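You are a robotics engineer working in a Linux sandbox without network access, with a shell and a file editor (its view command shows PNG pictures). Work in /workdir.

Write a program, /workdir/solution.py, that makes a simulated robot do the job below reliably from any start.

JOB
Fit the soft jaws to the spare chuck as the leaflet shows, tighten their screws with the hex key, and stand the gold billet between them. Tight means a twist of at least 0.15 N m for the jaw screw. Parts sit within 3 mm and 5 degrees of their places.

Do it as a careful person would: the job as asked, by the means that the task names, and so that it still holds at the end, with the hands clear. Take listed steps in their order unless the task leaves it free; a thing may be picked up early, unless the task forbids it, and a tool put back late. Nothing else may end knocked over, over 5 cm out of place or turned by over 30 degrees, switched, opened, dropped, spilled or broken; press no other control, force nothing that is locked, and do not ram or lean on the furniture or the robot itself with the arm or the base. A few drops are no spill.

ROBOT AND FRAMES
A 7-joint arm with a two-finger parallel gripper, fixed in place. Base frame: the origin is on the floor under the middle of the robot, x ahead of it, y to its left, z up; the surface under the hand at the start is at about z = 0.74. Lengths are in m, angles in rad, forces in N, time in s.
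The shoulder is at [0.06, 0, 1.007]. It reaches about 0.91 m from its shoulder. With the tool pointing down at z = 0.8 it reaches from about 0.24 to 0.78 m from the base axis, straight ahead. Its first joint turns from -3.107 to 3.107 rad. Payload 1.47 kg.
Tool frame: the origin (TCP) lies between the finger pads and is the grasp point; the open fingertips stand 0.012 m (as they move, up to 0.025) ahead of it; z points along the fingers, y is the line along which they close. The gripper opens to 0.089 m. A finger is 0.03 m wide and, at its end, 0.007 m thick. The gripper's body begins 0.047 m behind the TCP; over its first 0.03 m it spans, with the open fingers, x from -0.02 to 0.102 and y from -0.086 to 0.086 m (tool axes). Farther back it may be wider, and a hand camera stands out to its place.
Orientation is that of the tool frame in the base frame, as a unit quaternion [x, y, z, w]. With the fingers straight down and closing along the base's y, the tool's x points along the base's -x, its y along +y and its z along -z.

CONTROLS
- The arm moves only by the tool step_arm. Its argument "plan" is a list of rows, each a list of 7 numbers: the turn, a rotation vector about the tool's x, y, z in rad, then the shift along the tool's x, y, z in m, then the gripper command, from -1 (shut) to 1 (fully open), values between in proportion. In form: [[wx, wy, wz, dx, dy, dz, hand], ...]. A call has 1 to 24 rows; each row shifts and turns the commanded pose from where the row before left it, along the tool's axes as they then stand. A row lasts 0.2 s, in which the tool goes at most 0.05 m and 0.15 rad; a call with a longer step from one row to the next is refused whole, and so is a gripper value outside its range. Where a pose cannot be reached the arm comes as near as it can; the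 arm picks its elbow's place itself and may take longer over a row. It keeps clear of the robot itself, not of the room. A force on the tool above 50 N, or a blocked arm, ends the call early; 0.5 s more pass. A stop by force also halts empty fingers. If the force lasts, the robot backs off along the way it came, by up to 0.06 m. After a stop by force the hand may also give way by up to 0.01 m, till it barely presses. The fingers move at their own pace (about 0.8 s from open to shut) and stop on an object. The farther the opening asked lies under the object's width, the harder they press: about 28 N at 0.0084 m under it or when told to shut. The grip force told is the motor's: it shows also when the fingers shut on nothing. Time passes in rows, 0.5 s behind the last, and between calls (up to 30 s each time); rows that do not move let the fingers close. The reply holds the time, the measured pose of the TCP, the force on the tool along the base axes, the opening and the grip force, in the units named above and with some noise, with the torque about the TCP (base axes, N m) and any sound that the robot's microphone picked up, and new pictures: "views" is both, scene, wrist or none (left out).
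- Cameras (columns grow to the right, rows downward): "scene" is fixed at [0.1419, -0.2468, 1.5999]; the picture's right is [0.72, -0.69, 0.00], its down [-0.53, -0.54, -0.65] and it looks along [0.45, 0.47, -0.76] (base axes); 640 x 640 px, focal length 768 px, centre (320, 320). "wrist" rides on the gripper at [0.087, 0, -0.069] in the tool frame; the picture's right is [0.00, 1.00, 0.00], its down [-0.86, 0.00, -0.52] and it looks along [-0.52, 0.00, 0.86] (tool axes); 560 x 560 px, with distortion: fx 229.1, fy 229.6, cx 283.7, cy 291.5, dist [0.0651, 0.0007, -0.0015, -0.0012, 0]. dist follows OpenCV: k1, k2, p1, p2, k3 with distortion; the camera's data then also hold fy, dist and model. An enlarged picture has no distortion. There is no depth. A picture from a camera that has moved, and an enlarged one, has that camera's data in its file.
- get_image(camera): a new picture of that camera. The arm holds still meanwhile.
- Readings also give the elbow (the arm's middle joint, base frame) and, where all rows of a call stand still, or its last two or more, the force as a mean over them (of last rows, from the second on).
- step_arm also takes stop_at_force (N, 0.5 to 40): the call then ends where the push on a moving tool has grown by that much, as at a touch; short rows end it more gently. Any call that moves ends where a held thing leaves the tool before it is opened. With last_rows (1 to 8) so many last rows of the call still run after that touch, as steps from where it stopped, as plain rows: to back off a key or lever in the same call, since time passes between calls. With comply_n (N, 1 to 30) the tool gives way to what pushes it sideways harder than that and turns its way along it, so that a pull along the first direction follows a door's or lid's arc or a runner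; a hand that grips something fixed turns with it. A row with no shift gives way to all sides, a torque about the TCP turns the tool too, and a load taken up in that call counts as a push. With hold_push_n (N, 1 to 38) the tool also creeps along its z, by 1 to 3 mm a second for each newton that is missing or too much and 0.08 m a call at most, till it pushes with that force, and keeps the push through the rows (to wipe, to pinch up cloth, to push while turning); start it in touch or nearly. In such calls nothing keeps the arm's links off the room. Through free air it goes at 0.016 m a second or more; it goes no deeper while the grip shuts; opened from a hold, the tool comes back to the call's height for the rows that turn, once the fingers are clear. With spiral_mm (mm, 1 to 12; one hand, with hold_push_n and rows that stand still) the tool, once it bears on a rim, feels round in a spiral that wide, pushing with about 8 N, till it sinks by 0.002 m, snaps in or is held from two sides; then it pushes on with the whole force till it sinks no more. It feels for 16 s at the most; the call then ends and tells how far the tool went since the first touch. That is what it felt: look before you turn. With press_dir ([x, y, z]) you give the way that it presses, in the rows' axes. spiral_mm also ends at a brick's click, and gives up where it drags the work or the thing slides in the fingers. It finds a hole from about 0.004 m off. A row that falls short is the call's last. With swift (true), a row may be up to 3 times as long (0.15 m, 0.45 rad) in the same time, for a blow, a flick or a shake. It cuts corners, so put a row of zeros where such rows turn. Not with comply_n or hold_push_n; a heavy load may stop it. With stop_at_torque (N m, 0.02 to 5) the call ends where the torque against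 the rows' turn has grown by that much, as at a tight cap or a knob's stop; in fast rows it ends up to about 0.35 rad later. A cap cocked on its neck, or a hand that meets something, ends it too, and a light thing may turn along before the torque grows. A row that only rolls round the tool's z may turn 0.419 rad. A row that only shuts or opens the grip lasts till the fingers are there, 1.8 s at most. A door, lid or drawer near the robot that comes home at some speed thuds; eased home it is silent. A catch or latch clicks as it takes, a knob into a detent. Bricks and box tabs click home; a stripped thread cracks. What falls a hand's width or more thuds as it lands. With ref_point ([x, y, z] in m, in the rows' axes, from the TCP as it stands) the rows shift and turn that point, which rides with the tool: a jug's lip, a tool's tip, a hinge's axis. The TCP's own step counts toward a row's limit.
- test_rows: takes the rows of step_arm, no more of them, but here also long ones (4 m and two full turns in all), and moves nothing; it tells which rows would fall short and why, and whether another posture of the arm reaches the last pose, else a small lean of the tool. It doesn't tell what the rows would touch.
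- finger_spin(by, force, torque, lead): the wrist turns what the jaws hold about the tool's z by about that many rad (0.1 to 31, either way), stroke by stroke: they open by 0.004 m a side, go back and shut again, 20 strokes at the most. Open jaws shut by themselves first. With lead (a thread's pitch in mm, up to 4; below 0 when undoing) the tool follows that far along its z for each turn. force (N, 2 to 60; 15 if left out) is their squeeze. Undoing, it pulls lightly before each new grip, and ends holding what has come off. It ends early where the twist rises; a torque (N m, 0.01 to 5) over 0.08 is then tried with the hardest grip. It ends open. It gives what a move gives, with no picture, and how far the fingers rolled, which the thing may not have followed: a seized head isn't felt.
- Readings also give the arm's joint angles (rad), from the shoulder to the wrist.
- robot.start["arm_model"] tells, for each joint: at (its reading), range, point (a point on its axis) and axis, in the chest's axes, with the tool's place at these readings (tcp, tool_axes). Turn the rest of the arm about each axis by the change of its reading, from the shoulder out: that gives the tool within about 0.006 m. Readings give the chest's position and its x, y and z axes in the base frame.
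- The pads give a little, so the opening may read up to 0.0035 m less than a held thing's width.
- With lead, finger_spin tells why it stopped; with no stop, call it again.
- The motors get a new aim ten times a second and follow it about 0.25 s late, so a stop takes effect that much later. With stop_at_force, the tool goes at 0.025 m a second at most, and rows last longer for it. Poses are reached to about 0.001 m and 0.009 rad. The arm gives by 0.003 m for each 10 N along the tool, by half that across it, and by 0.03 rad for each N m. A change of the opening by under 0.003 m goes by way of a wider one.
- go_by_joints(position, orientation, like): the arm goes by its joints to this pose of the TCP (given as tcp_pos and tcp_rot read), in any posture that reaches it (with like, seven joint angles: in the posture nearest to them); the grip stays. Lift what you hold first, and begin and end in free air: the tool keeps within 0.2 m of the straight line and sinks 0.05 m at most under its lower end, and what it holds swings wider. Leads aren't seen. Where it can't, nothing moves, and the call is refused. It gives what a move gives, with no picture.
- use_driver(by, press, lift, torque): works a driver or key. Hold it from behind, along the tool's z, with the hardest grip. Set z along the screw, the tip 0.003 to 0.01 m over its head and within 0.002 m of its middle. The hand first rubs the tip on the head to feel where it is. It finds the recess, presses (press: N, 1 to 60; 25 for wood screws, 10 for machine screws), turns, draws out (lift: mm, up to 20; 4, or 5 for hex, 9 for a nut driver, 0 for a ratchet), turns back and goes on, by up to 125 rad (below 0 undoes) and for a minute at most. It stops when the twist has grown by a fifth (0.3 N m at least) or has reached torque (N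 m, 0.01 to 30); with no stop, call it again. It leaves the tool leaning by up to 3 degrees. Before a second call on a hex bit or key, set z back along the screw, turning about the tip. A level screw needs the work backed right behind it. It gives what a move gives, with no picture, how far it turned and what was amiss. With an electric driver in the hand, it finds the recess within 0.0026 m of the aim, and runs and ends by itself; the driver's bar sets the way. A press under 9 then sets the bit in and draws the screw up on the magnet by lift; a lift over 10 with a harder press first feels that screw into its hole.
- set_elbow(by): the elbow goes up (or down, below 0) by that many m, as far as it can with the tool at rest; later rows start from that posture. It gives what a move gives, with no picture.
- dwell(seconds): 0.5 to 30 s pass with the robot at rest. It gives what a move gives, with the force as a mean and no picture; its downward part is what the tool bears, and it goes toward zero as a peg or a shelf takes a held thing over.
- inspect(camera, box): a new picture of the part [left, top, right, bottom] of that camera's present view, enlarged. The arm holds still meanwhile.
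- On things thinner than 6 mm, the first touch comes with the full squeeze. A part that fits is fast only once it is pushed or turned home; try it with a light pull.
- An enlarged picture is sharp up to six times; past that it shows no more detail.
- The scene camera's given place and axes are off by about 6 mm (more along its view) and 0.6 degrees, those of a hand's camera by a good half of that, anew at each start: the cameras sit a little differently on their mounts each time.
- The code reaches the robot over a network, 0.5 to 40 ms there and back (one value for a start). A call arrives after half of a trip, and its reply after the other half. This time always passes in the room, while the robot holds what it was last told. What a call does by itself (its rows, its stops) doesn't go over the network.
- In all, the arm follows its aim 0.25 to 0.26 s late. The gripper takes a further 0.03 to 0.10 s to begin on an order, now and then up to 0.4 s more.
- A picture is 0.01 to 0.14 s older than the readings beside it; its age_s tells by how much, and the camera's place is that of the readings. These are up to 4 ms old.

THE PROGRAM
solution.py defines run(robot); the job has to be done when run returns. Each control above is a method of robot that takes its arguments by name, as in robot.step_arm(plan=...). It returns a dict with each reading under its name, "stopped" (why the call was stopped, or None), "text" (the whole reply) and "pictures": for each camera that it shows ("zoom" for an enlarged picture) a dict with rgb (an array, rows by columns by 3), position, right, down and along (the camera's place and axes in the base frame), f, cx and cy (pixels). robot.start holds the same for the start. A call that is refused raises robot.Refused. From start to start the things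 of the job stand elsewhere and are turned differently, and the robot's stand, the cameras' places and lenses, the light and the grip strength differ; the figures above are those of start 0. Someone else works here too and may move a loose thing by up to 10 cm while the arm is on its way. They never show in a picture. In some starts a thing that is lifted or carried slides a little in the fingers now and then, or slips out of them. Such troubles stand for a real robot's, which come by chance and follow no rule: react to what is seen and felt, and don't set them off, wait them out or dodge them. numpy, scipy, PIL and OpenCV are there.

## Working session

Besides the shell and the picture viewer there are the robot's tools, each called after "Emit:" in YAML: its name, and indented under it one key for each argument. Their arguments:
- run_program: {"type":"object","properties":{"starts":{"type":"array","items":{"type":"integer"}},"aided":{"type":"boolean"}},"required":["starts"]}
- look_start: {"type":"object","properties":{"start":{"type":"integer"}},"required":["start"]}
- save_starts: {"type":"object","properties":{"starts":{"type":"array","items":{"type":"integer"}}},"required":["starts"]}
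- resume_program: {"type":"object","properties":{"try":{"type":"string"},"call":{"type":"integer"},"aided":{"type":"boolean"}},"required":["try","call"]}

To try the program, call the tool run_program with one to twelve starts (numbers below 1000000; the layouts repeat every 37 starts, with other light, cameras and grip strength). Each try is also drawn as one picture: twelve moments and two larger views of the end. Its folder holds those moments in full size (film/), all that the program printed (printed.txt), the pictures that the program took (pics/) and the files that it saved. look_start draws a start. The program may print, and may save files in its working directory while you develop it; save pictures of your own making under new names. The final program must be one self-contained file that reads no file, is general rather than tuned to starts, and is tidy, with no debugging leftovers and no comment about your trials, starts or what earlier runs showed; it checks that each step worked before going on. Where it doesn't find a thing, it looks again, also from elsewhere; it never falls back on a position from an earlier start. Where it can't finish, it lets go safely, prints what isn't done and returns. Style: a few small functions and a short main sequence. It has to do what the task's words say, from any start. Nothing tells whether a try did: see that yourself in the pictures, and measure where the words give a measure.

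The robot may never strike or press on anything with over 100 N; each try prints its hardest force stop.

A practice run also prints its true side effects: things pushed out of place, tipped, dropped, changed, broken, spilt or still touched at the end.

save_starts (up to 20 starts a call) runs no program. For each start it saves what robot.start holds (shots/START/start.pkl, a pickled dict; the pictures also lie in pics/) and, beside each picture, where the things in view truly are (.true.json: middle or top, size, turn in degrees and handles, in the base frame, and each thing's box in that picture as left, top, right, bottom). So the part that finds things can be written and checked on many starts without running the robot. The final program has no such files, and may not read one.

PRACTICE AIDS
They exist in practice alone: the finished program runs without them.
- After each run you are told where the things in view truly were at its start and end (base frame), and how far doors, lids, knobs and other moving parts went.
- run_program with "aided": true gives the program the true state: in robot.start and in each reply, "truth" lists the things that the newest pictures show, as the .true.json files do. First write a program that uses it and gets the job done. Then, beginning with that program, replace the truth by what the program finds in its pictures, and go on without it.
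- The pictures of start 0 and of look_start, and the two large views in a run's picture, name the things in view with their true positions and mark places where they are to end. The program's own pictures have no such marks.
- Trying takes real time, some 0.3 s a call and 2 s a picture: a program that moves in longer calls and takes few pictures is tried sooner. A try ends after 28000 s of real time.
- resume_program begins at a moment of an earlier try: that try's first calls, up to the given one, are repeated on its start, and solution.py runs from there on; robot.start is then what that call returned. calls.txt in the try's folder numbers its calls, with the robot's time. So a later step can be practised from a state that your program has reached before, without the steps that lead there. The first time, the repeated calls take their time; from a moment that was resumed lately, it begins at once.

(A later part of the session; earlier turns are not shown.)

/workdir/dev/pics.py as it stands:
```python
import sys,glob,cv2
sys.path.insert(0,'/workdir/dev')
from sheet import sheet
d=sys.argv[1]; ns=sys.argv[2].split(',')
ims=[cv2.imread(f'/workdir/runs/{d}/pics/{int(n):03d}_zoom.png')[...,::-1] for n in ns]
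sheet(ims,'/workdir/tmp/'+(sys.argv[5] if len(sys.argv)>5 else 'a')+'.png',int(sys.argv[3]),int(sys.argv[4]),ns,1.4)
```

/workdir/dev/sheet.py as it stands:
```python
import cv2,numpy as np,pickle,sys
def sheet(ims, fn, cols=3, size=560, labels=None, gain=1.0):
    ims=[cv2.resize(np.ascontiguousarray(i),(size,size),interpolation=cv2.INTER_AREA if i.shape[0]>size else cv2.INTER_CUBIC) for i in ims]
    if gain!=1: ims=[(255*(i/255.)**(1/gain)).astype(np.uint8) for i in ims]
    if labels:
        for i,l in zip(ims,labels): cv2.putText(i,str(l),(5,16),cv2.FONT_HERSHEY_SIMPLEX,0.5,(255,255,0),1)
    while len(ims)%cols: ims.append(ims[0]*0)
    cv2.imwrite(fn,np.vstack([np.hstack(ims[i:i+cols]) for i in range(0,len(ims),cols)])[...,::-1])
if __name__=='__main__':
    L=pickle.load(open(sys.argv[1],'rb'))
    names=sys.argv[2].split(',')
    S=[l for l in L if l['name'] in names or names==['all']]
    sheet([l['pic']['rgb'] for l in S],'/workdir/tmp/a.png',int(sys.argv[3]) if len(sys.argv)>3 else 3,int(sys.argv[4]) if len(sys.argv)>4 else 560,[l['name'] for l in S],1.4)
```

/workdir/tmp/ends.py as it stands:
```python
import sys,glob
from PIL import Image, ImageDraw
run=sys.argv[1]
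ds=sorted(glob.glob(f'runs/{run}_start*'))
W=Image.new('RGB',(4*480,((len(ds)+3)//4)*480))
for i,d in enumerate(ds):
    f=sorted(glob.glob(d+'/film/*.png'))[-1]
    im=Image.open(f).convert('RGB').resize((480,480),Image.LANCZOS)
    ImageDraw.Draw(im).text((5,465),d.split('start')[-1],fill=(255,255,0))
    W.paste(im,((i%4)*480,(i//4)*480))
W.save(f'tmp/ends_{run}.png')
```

Emit:
run_program:
  starts: [2013,3000,3001,3002,3003,3004,3005,3006,3007,3008,3009]

```text
start 2013: the program ran to its end; ended at 1363 s after 851 calls; force stops 0; side effects: none; picture: runs/047_start2013/film.png
truly, at the start (base frame, m): brass drive key middle [0.553, 0.144, 0.749], turned 93.0 degrees; soft jaw middle [0.688, 0.15, 0.755], turned 6.0 degrees; brass drive key middle [0.67, 0.205, 0.749], turned 35.0 degrees; soft jaw middle [0.732, 0.23, 0.755], turned 118.0 degrees; brass drive key middle [0.503, 0.165, 0.749], turned 40.0 degrees; soft jaw middle [0.618, 0.314, 0.755], turned 19.0 degrees; anodized setting billet middle [0.705, -0.197, 0.77], turned -98.0 degrees; jaw screw middle [0.532, -0.224, 0.767], turned -76.0 degrees; jaw screw middle [0.543, -0.269, 0.767], turned -76.0 degrees; jaw screw middle [0.554, -0.314, 0.767], turned -76.0 degrees
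truly, at the end (base frame, m): soft jaw middle [0.687, -0.029, 0.835], turned 0.0 degrees; soft jaw middle [0.617, 0.011, 0.835], turned 120.0 degrees; soft jaw middle [0.618, -0.07, 0.835], turned -120.0 degrees; anodized setting billet middle [0.641, -0.03, 0.864], turned -66.0 degrees; jaw screw middle [0.62, 0.005, 0.832], turned -61.0 degrees; jaw screw middle [0.62, -0.064, 0.832], turned -77.0 degrees; jaw screw middle [0.68, -0.03, 0.832], turned -48.0 degrees; screw rack middle [0.543, -0.268, 0.754], turned -76.0 degrees
Done.

start 3000: the program ran to its end; ended at 1253 s after 795 calls; force stops 0; side effects: none; picture: runs/047_start3000/film.png
truly, at the start (base frame, m): brass drive key middle [0.504, 0.186, 0.749], turned -40.0 degrees; soft jaw middle [0.735, 0.214, 0.755], turned 10.0 degrees; brass drive key middle [0.466, 0.228, 0.749], turned -1.0 degrees; soft jaw middle [0.718, 0.323, 0.755], turned 11.0 degrees; brass drive key middle [0.652, 0.284, 0.749], turned 29.0 degrees; soft jaw middle [0.641, 0.405, 0.755], turned -179.0 degrees; anodized setting billet middle [0.726, -0.112, 0.77], turned 40.0 degrees; jaw screw middle [0.494, -0.105, 0.767], turned -62.0 degrees; jaw screw middle [0.515, -0.145, 0.767], turned -62.0 degrees; jaw screw middle [0.537, -0.186, 0.767], turned -62.0 degrees
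truly, at the end (base frame, m): soft jaw middle [0.687, 0.071, 0.835], turned 0.0 degrees; soft jaw middle [0.617, 0.11, 0.835], turned 120.0 degrees; soft jaw middle [0.617, 0.03, 0.835], turned -120.0 degrees; anodized setting billet middle [0.641, 0.07, 0.864], turned -1.0 degrees; jaw screw middle [0.62, 0.105, 0.832], turned -50.0 degrees; jaw screw middle [0.68, 0.07, 0.832], turned -42.0 degrees; jaw screw middle [0.62, 0.036, 0.832], turned -69.0 degrees; screw rack middle [0.515, -0.145, 0.754], turned -62.0 degrees; red-handled hex key middle [0.723, -0.207, 0.804], turned -113.0 degrees
Done.

start 3001: the program ran to its end; ended at 1271 s after 788 calls; force stops 0; side effects: none; picture: runs/047_start3001/film.png
truly, at the start (base frame, m): brass drive key middle [0.447, 0.225, 0.749], turned -35.0 degrees; soft jaw middle [0.667, 0.331, 0.755], turned 17.0 degrees; brass drive key middle [0.477, 0.331, 0.749], turned -13.0 degrees; soft jaw middle [0.684, 0.407, 0.755], turned -23.0 degrees; brass drive key middle [0.602, 0.463, 0.749], turned 39.0 degrees; soft jaw middle [0.612, 0.522, 0.755], turned 149.0 degrees; anodized setting billet middle [0.719, -0.041, 0.77], turned -103.0 degrees; jaw screw middle [0.495, 0.092, 0.767], turned -72.0 degrees; jaw screw middle [0.509, 0.048, 0.767], turned -72.0 degrees; jaw screw middle [0.523, 0.004, 0.767], turned -72.0 degrees; screw rack middle [0.509, 0.048, 0.754], turned -72.0 degrees
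truly, at the end (base frame, m): soft jaw middle [0.687, 0.17, 0.835], turned 0.0 degrees; soft jaw middle [0.616, 0.211, 0.835], turned 120.0 degrees; soft jaw middle [0.616, 0.13, 0.835], turned -120.0 degrees; anodized setting billet middle [0.64, 0.171, 0.864], turned -73.0 degrees; jaw screw middle [0.68, 0.17, 0.832], turned -22.0 degrees; jaw screw middle [0.62, 0.136, 0.832], turned -83.0 degrees; jaw screw middle [0.62, 0.205, 0.832], turned -53.0 degrees; screw rack middle [0.509, 0.048, 0.754], turned -72.0 degrees; red-handled hex key middle [0.722, -0.172, 0.804], turned -84.0 degrees
Done.

start 3002: the program ran to its end; ended at 1318 s after 864 calls; force stops 0; side effects: none; picture: runs/047_start3002/film.png
truly, at the start (base frame, m): brass drive key middle [0.362, -0.387, 0.749], turned 25.0 degrees; soft jaw middle [0.375, -0.644, 0.755], turned -121.0 degrees; brass drive key middle [0.496, -0.546, 0.749], turned -101.0 degrees; soft jaw middle [0.462, -0.628, 0.755], turned 95.0 degrees; brass drive key middle [0.438, -0.432, 0.749], turned -49.0 degrees; soft jaw middle [0.516, -0.638, 0.755], turned -95.0 degrees; anodized setting billet middle [0.037, -0.642, 0.77], turned 140.0 degrees; jaw screw middle [0.121, -0.384, 0.767], turned 171.0 degrees; jaw screw middle [0.076, -0.377, 0.767], turned 171.0 degrees; jaw screw middle [0.031, -0.37, 0.767], turned 171.0 degrees; screw rack middle [0.076, -0.377, 0.754], turned 171.0 degrees; red-handled hex key middle [-0.093, -0.66, 0.804], turned -172.0 degrees; key holder middle [-0.093, -0.66, 0.76], turned -172.0 degrees
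truly, at the end (base frame, m): soft jaw middle [0.22, -0.587, 0.835], turned -90.0 degrees; soft jaw middle [0.18, -0.517, 0.835], turned 150.0 degrees; soft jaw middle [0.26, -0.517, 0.835], turned 30.0 degrees; anodized setting billet middle [0.22, -0.541, 0.864], turned 162.0 degrees; jaw screw middle [0.22, -0.58, 0.832], turned -144.0 degrees; jaw screw middle [0.185, -0.52, 0.832], turned 162.0 degrees; jaw screw middle [0.255, -0.52, 0.832], turned -160.0 degrees; screw rack middle [0.076, -0.377, 0.754], turned 171.0 degrees; red-handled hex key middle [-0.093, -0.658, 0.804], turned -172.0 degrees; key holder middle [-0.093, -0.658, 0.76], turned -172.0 degrees
Done.

start 3003: the program ran to its end; ended at 1389 s after 895 calls; force stops 0; side effects: none; picture: runs/047_start3003/film.png
truly, at the start (base frame, m): brass drive key middle [0.442, 0.21, 0.749], turned -114.0 degrees; soft jaw middle [0.579, 0.197, 0.755], turned -89.0 degrees; brass drive key middle [0.574, 0.292, 0.749], turned 28.0 degrees; soft jaw middle [0.668, 0.172, 0.755], turned 21.0 degrees; brass drive key middle [0.532, 0.24, 0.749], turned 24.0 degrees; soft jaw middle [0.596, 0.35, 0.755], turned -179.0 degrees; anodized setting billet middle [0.649, -0.216, 0.77], turned -46.0 degrees; jaw screw middle [0.569, -0.155, 0.767], turned -93.0 degrees; jaw screw middle [0.567, -0.201, 0.767], turned -93.0 degrees; jaw screw middle [0.565, -0.247, 0.767], turned -93.0 degrees
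truly, at the end (base frame, m): soft jaw middle [0.566, 0.061, 0.835], turned 119.0 degrees; soft jaw middle [0.636, 0.02, 0.835], turned 0.0 degrees; soft jaw middle [0.568, -0.02, 0.835], turned -120.0 degrees; anodized setting billet middle [0.59, 0.021, 0.864], turned -44.0 degrees; jaw screw middle [0.63, 0.02, 0.832], turned -95.0 degrees; jaw screw middle [0.57, 0.055, 0.832], turned -68.0 degrees; jaw screw middle [0.57, -0.014, 0.832], turned -78.0 degrees; screw rack middle [0.567, -0.201, 0.754], turned -93.0 degrees; leaflet middle [0.833, 0.007, 0.873], turned -88.0 degrees
stopped in row 3: the held thing left the tool; the commanded pose is now the measured one; looking again
Done.

start 3004: the program ran to its end; ended at 1442 s after 968 calls; force stops 0; side effects: none; picture: runs/047_start3004/film.png
truly, at the start (base frame, m): brass drive key middle [0.403, -0.364, 0.749], turned -112.0 degrees; soft jaw middle [0.443, -0.581, 0.755], turned -67.0 degrees; brass drive key middle [0.518, -0.516, 0.749], turned -93.0 degrees; soft jaw middle [0.484, -0.703, 0.755], turned -105.0 degrees; brass drive key middle [0.502, -0.572, 0.749], turned 41.0 degrees; soft jaw middle [0.597, -0.492, 0.755], turned -108.0 degrees; anodized setting billet middle [0.042, -0.573, 0.77], turned 157.0 degrees; jaw screw middle [0.097, -0.372, 0.767], turned -152.0 degrees; jaw screw middle [0.056, -0.394, 0.767], turned -152.0 degrees; jaw screw middle [0.016, -0.416, 0.767], turned -152.0 degrees; red-handled hex key middle [-0.084, -0.68, 0.804], turned 158.0 degrees; screw rack middle [0.056, -0.394, 0.754], turned -152.0 degrees; key holder middle [-0.084, -0.68, 0.76], turned 158.0 degrees
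truly, at the end (base frame, m): soft jaw middle [0.27, -0.587, 0.835], turned -90.0 degrees; soft jaw middle [0.23, -0.517, 0.835], turned 150.0 degrees; soft jaw middle [0.311, -0.517, 0.835], turned 31.0 degrees; anodized setting billet middle [0.271, -0.541, 0.864], turned -162.0 degrees; jaw screw middle [0.305, -0.52, 0.832], turned -149.0 degrees; jaw screw middle [0.27, -0.58, 0.832], turned -127.0 degrees; jaw screw middle [0.235, -0.52, 0.832], turned -116.0 degrees; screw rack middle [0.056, -0.394, 0.754], turned -152.0 degrees; red-handled hex key middle [-0.084, -0.682, 0.804], turned 158.0 degrees
Done.

start 3005: the program ran to its end; ended at 1348 s after 884 calls; force stops 0; side effects: none; picture: runs/047_start3005/film.png
truly, at the start (base frame, m): brass drive key middle [0.469, -0.5, 0.749], turned -109.0 degrees; soft jaw middle [0.443, -0.555, 0.755], turned -171.0 degrees; brass drive key middle [0.461, -0.451, 0.749], turned -60.0 degrees; soft jaw middle [0.519, -0.591, 0.755], turned -82.0 degrees; brass drive key middle [0.464, -0.392, 0.749], turned -120.0 degrees; soft jaw middle [0.607, -0.629, 0.755], turned -65.0 degrees; anodized setting billet middle [0.089, -0.571, 0.77], turned 58.0 degrees; jaw screw middle [0.162, -0.394, 0.767], turned -151.0 degrees; jaw screw middle [0.122, -0.416, 0.767], turned -151.0 degrees; jaw screw middle [0.082, -0.438, 0.767], turned -151.0 degrees; red-handled hex key middle [-0.103, -0.558, 0.804], turned 171.0 degrees; key holder middle [-0.103, -0.558, 0.76], turned 171.0 degrees; screw rack middle [0.122, -0.416, 0.754], turned -151.0 degrees
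truly, at the end (base frame, m): soft jaw middle [0.23, -0.517, 0.835], turned 150.0 degrees; soft jaw middle [0.271, -0.587, 0.835], turned -90.0 degrees; soft jaw middle [0.311, -0.517, 0.835], turned 30.0 degrees; anodized setting billet middle [0.27, -0.54, 0.864], turned 92.0 degrees; jaw screw middle [0.235, -0.52, 0.832], turned -134.0 degrees; jaw screw middle [0.27, -0.58, 0.832], turned -133.0 degrees; jaw screw middle [0.305, -0.52, 0.832], turned -143.0 degrees; red-handled hex key middle [-0.102, -0.557, 0.804], turned 172.0 degrees; screw rack middle [0.122, -0.416, 0.754], turned -151.0 degrees; key holder middle [-0.104, -0.558, 0.76], turned 171.0 degrees
Done.

start 3006: the program ran to its end; ended at 1284 s after 842 calls; force stops 0; side effects: none; picture: runs/047_start3006/film.png
truly, at the start (base frame, m): brass drive key middle [0.527, 0.419, 0.749], turned 5.0 degrees; soft jaw middle [0.602, 0.415, 0.755], turned 27.0 degrees; brass drive key middle [0.518, 0.37, 0.749], turned 2.0 degrees; soft jaw middle [0.679, 0.5, 0.755], turned -1.0 degrees; brass drive key middle [0.497, 0.462, 0.749], turned 13.0 degrees; soft jaw middle [0.513, 0.57, 0.755], turned 15.0 degrees; anodized setting billet middle [0.683, 0.008, 0.77], turned 16.0 degrees; jaw screw middle [0.426, 0.072, 0.767], turned -86.0 degrees; jaw screw middle [0.429, 0.026, 0.767], turned -86.0 degrees; jaw screw middle [0.433, -0.019, 0.767], turned -86.0 degrees
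truly, at the end (base frame, m): soft jaw middle [0.636, 0.22, 0.835], turned 0.0 degrees; soft jaw middle [0.567, 0.18, 0.835], turned -120.0 degrees; soft jaw middle [0.567, 0.261, 0.835], turned 121.0 degrees; anodized setting billet middle [0.59, 0.221, 0.864], turned 58.0 degrees; jaw screw middle [0.57, 0.186, 0.832], turned -91.0 degrees; jaw screw middle [0.63, 0.22, 0.832], turned -68.0 degrees; jaw screw middle [0.57, 0.255, 0.832], turned -60.0 degrees; red-handled hex key middle [0.675, -0.113, 0.804], turned -72.0 degrees; screw rack middle [0.429, 0.026, 0.754], turned -86.0 degrees; key holder middle [0.674, -0.111, 0.76], turned -72.0 degrees
Done.

start 3007: the program ran to its end; ended at 1281 s after 813 calls; force stops 0; side effects: none; picture: runs/047_start3007/film.png
truly, at the start (base frame, m): brass drive key middle [0.52, 0.324, 0.749], turned 15.0 degrees; soft jaw middle [0.599, 0.337, 0.755], turned -91.0 degrees; brass drive key middle [0.532, 0.407, 0.749], turned 56.0 degrees; soft jaw middle [0.616, 0.412, 0.755], turned 2.0 degrees; brass drive key middle [0.435, 0.476, 0.749], turned 26.0 degrees; soft jaw middle [0.702, 0.408, 0.755], turned -122.0 degrees; anodized setting billet middle [0.632, -0.046, 0.77], turned -98.0 degrees; jaw screw middle [0.441, 0.099, 0.767], turned -102.0 degrees; jaw screw middle [0.431, 0.054, 0.767], turned -102.0 degrees; jaw screw middle [0.421, 0.009, 0.767], turned -102.0 degrees; screw rack middle [0.431, 0.054, 0.754], turned -102.0 degrees
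truly, at the end (base frame, m): soft jaw middle [0.567, 0.129, 0.835], turned -120.0 degrees; soft jaw middle [0.637, 0.17, 0.835], turned 0.0 degrees; soft jaw middle [0.567, 0.21, 0.835], turned 120.0 degrees; anodized setting billet middle [0.59, 0.17, 0.864], turned -50.0 degrees; jaw screw middle [0.57, 0.136, 0.832], turned -85.0 degrees; jaw screw middle [0.63, 0.17, 0.832], turned -89.0 degrees; jaw screw middle [0.57, 0.205, 0.832], turned -86.0 degrees; red-handled hex key middle [0.548, -0.215, 0.804], turned -56.0 degrees; screw rack middle [0.431, 0.054, 0.754], turned -102.0 degrees; key holder middle [0.548, -0.215, 0.76], turned -55.0 degrees
Done.

start 3008: the program ran to its end; ended at 1354 s after 900 calls; force stops 0; side effects: none; picture: runs/047_start3008/film.png
truly, at the start (base frame, m): brass drive key middle [0.565, 0.166, 0.749], turned 9.0 degrees; soft jaw middle [0.721, 0.22, 0.755], turned -9.0 degrees; brass drive key middle [0.645, 0.263, 0.749], turned -20.0 degrees; soft jaw middle [0.731, 0.275, 0.755], turned 0.0 degrees; brass drive key middle [0.601, 0.294, 0.749], turned 108.0 degrees; soft jaw middle [0.73, 0.33, 0.755], turned 1.0 degrees; anodized setting billet middle [0.73, -0.167, 0.77], turned -155.0 degrees; jaw screw middle [0.614, -0.211, 0.767], turned -66.0 degrees; jaw screw middle [0.632, -0.253, 0.767], turned -66.0 degrees; jaw screw middle [0.651, -0.295, 0.767], turned -66.0 degrees; screw rack middle [0.632, -0.253, 0.754], turned -66.0 degrees
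truly, at the end (base frame, m): soft jaw middle [0.736, 0.02, 0.835], turned 0.0 degrees; soft jaw middle [0.667, 0.06, 0.835], turned 120.0 degrees; soft jaw middle [0.667, -0.02, 0.835], turned -120.0 degrees; anodized setting billet middle [0.69, 0.02, 0.864], turned -128.0 degrees; jaw screw middle [0.73, 0.02, 0.832], turned -50.0 degrees; jaw screw middle [0.67, 0.055, 0.832], turned -41.0 degrees; jaw screw middle [0.67, -0.014, 0.832], turned -51.0 degrees
Done.

start 3009: the program ran to its end; ended at 1292 s after 790 calls; force stops 0; side effects: none; picture: runs/047_start3009/film.png
truly, at the start (base frame, m): brass drive key middle [0.506, 0.426, 0.749], turned -36.0 degrees; soft jaw middle [0.635, 0.38, 0.755], turned 26.0 degrees; brass drive key middle [0.494, 0.465, 0.749], turned -123.0 degrees; soft jaw middle [0.628, 0.465, 0.755], turned -11.0 degrees; brass drive key middle [0.458, 0.513, 0.749], turned 38.0 degrees; soft jaw middle [0.651, 0.576, 0.755], turned 23.0 degrees; anodized setting billet middle [0.722, -0.002, 0.77], turned 87.0 degrees; jaw screw middle [0.461, 0.037, 0.767], turned -108.0 degrees; jaw screw middle [0.447, -0.007, 0.767], turned -108.0 degrees; jaw screw middle [0.433, -0.05, 0.767], turned -108.0 degrees; screw rack middle [0.447, -0.007, 0.754], turned -108.0 degrees; leaflet middle [0.815, 0.266, 0.873], turned -91.0 degrees
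truly, at the end (base frame, m): soft jaw middle [0.637, 0.22, 0.835], turned 0.0 degrees; soft jaw middle [0.567, 0.26, 0.835], turned 120.0 degrees; soft jaw middle [0.567, 0.179, 0.835], turned -120.0 degrees; anodized setting billet middle [0.591, 0.219, 0.864], turned 117.0 degrees; jaw screw middle [0.63, 0.22, 0.832], turned -96.0 degrees; jaw screw middle [0.57, 0.255, 0.832], turned -94.0 degrees; jaw screw middle [0.57, 0.185, 0.832], turned -88.0 degrees; screw rack middle [0.447, -0.007, 0.754], turned -108.0 degrees; red-handled hex key middle [0.69, -0.118, 0.804], turned -117.0 degrees; key holder middle [0.689, -0.118, 0.76], turned -117.0 degrees
Done.
```

```bash
cd /workdir; cmp solution.py tmp/final_c.py && cmp solution.py runs/047_start3009/solution.py && echo same; python3 tmp/ends.py 047; grep -n -E "DEBUG|open\(|truth|pickle|imwrite|np\.load" solution.py; python3 dev/pics.py 047_start3003 $(ls runs/047_start3003/pics | grep zoom.png | cut -d_ -f1 | sort -n | sed -n 6,53p | paste -sd,) 8 200 b
```

```text
same
```

View /workdir/tmp/ends_047.png

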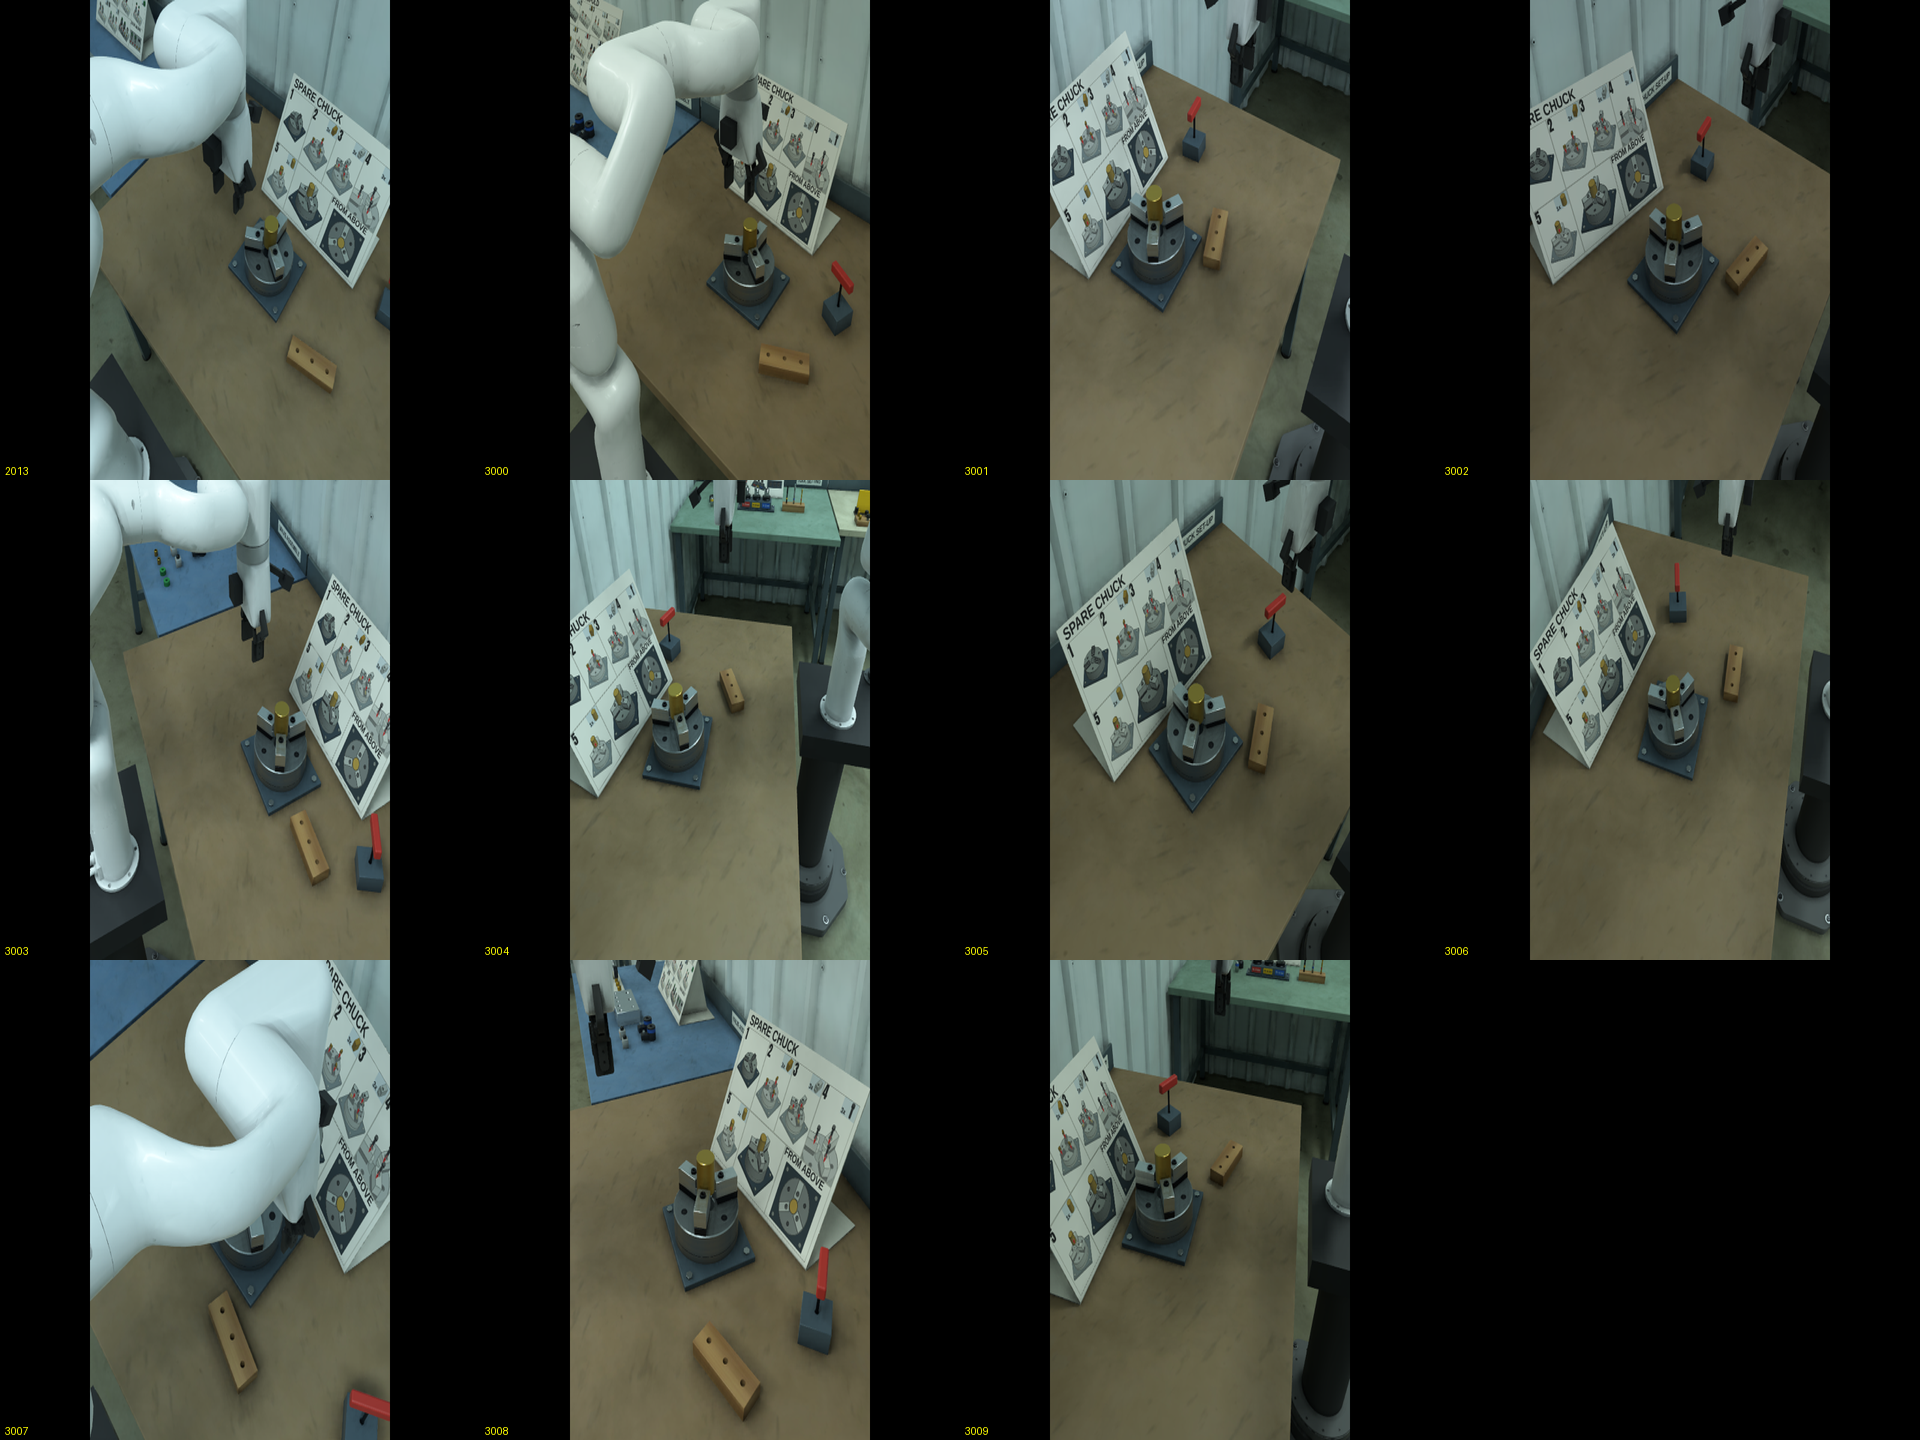

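View /workdir/tmp/b.png

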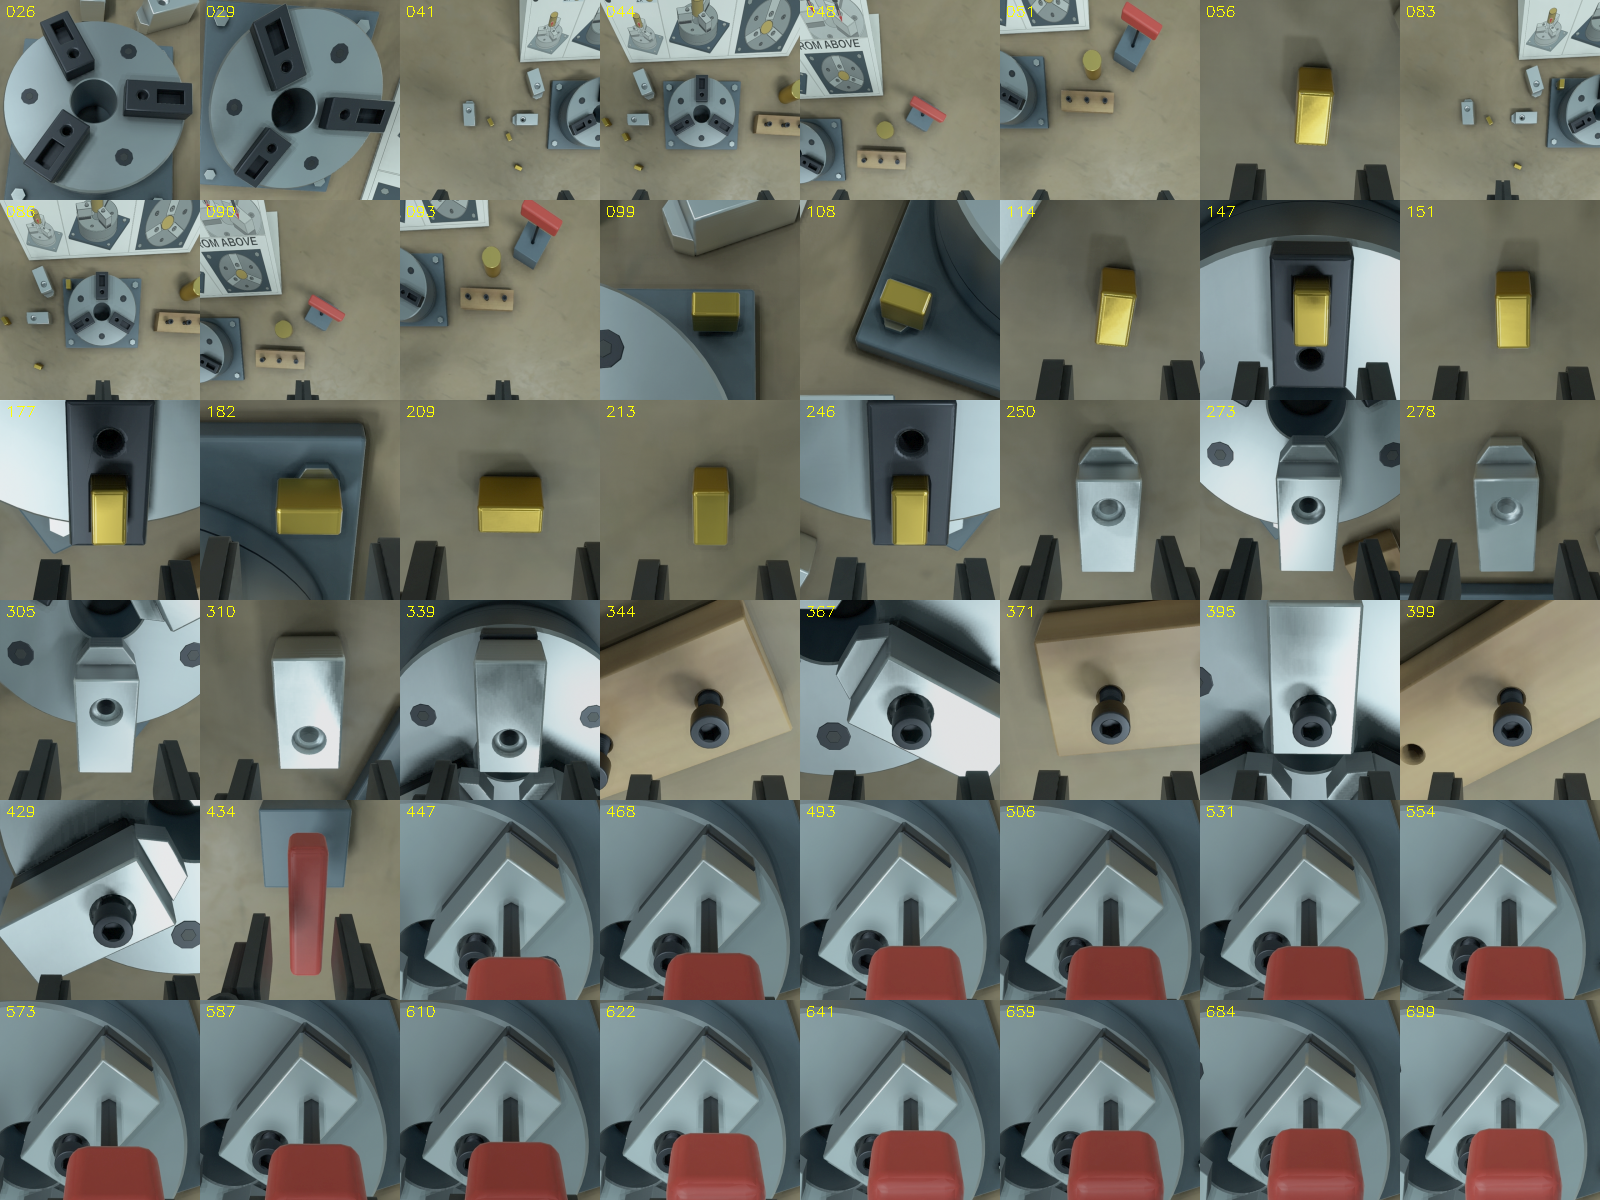

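View /workdir/runs/047_start2013/film.png

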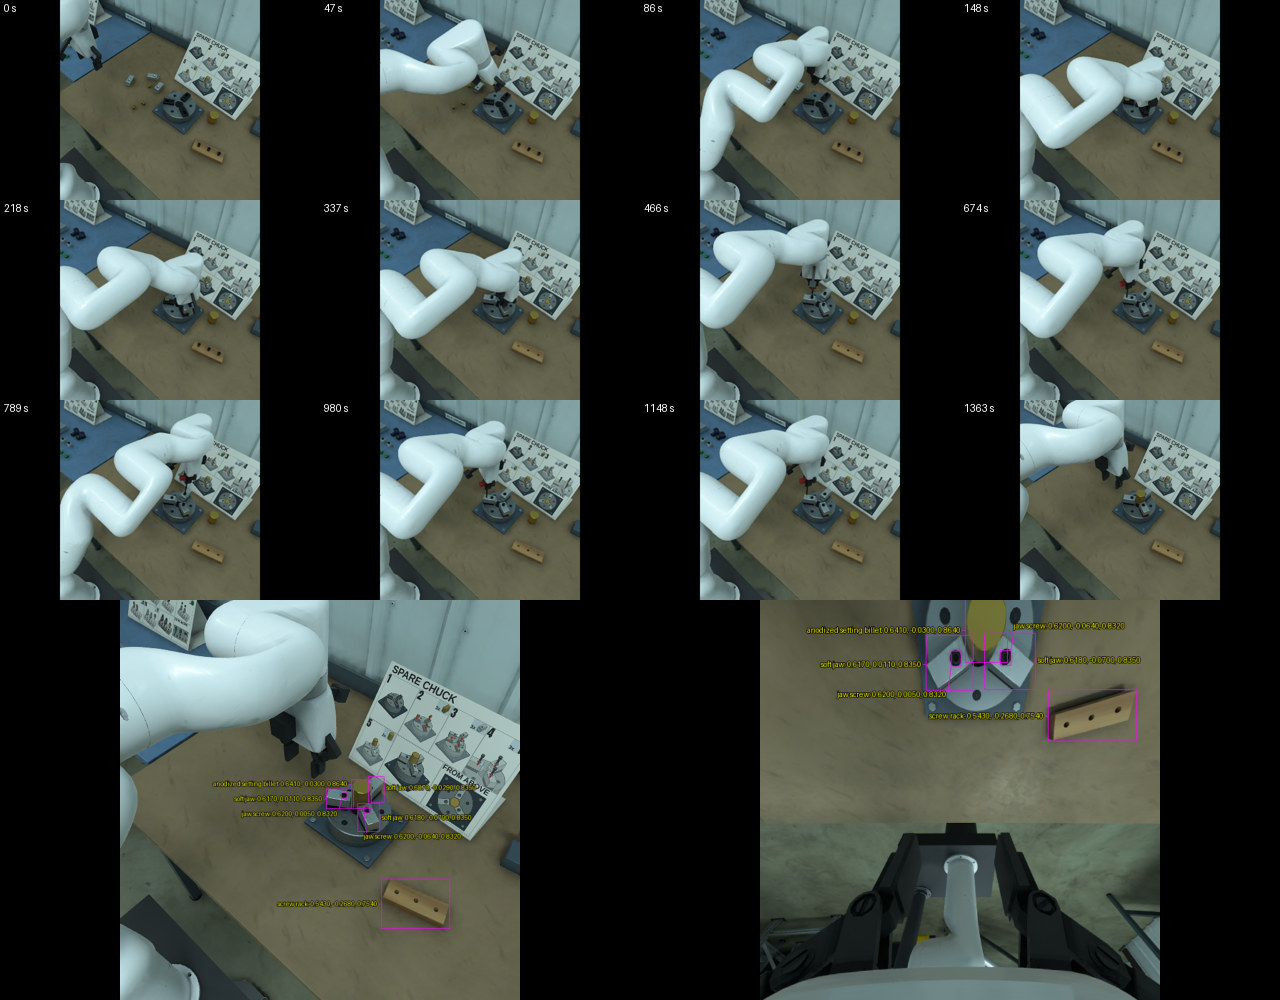

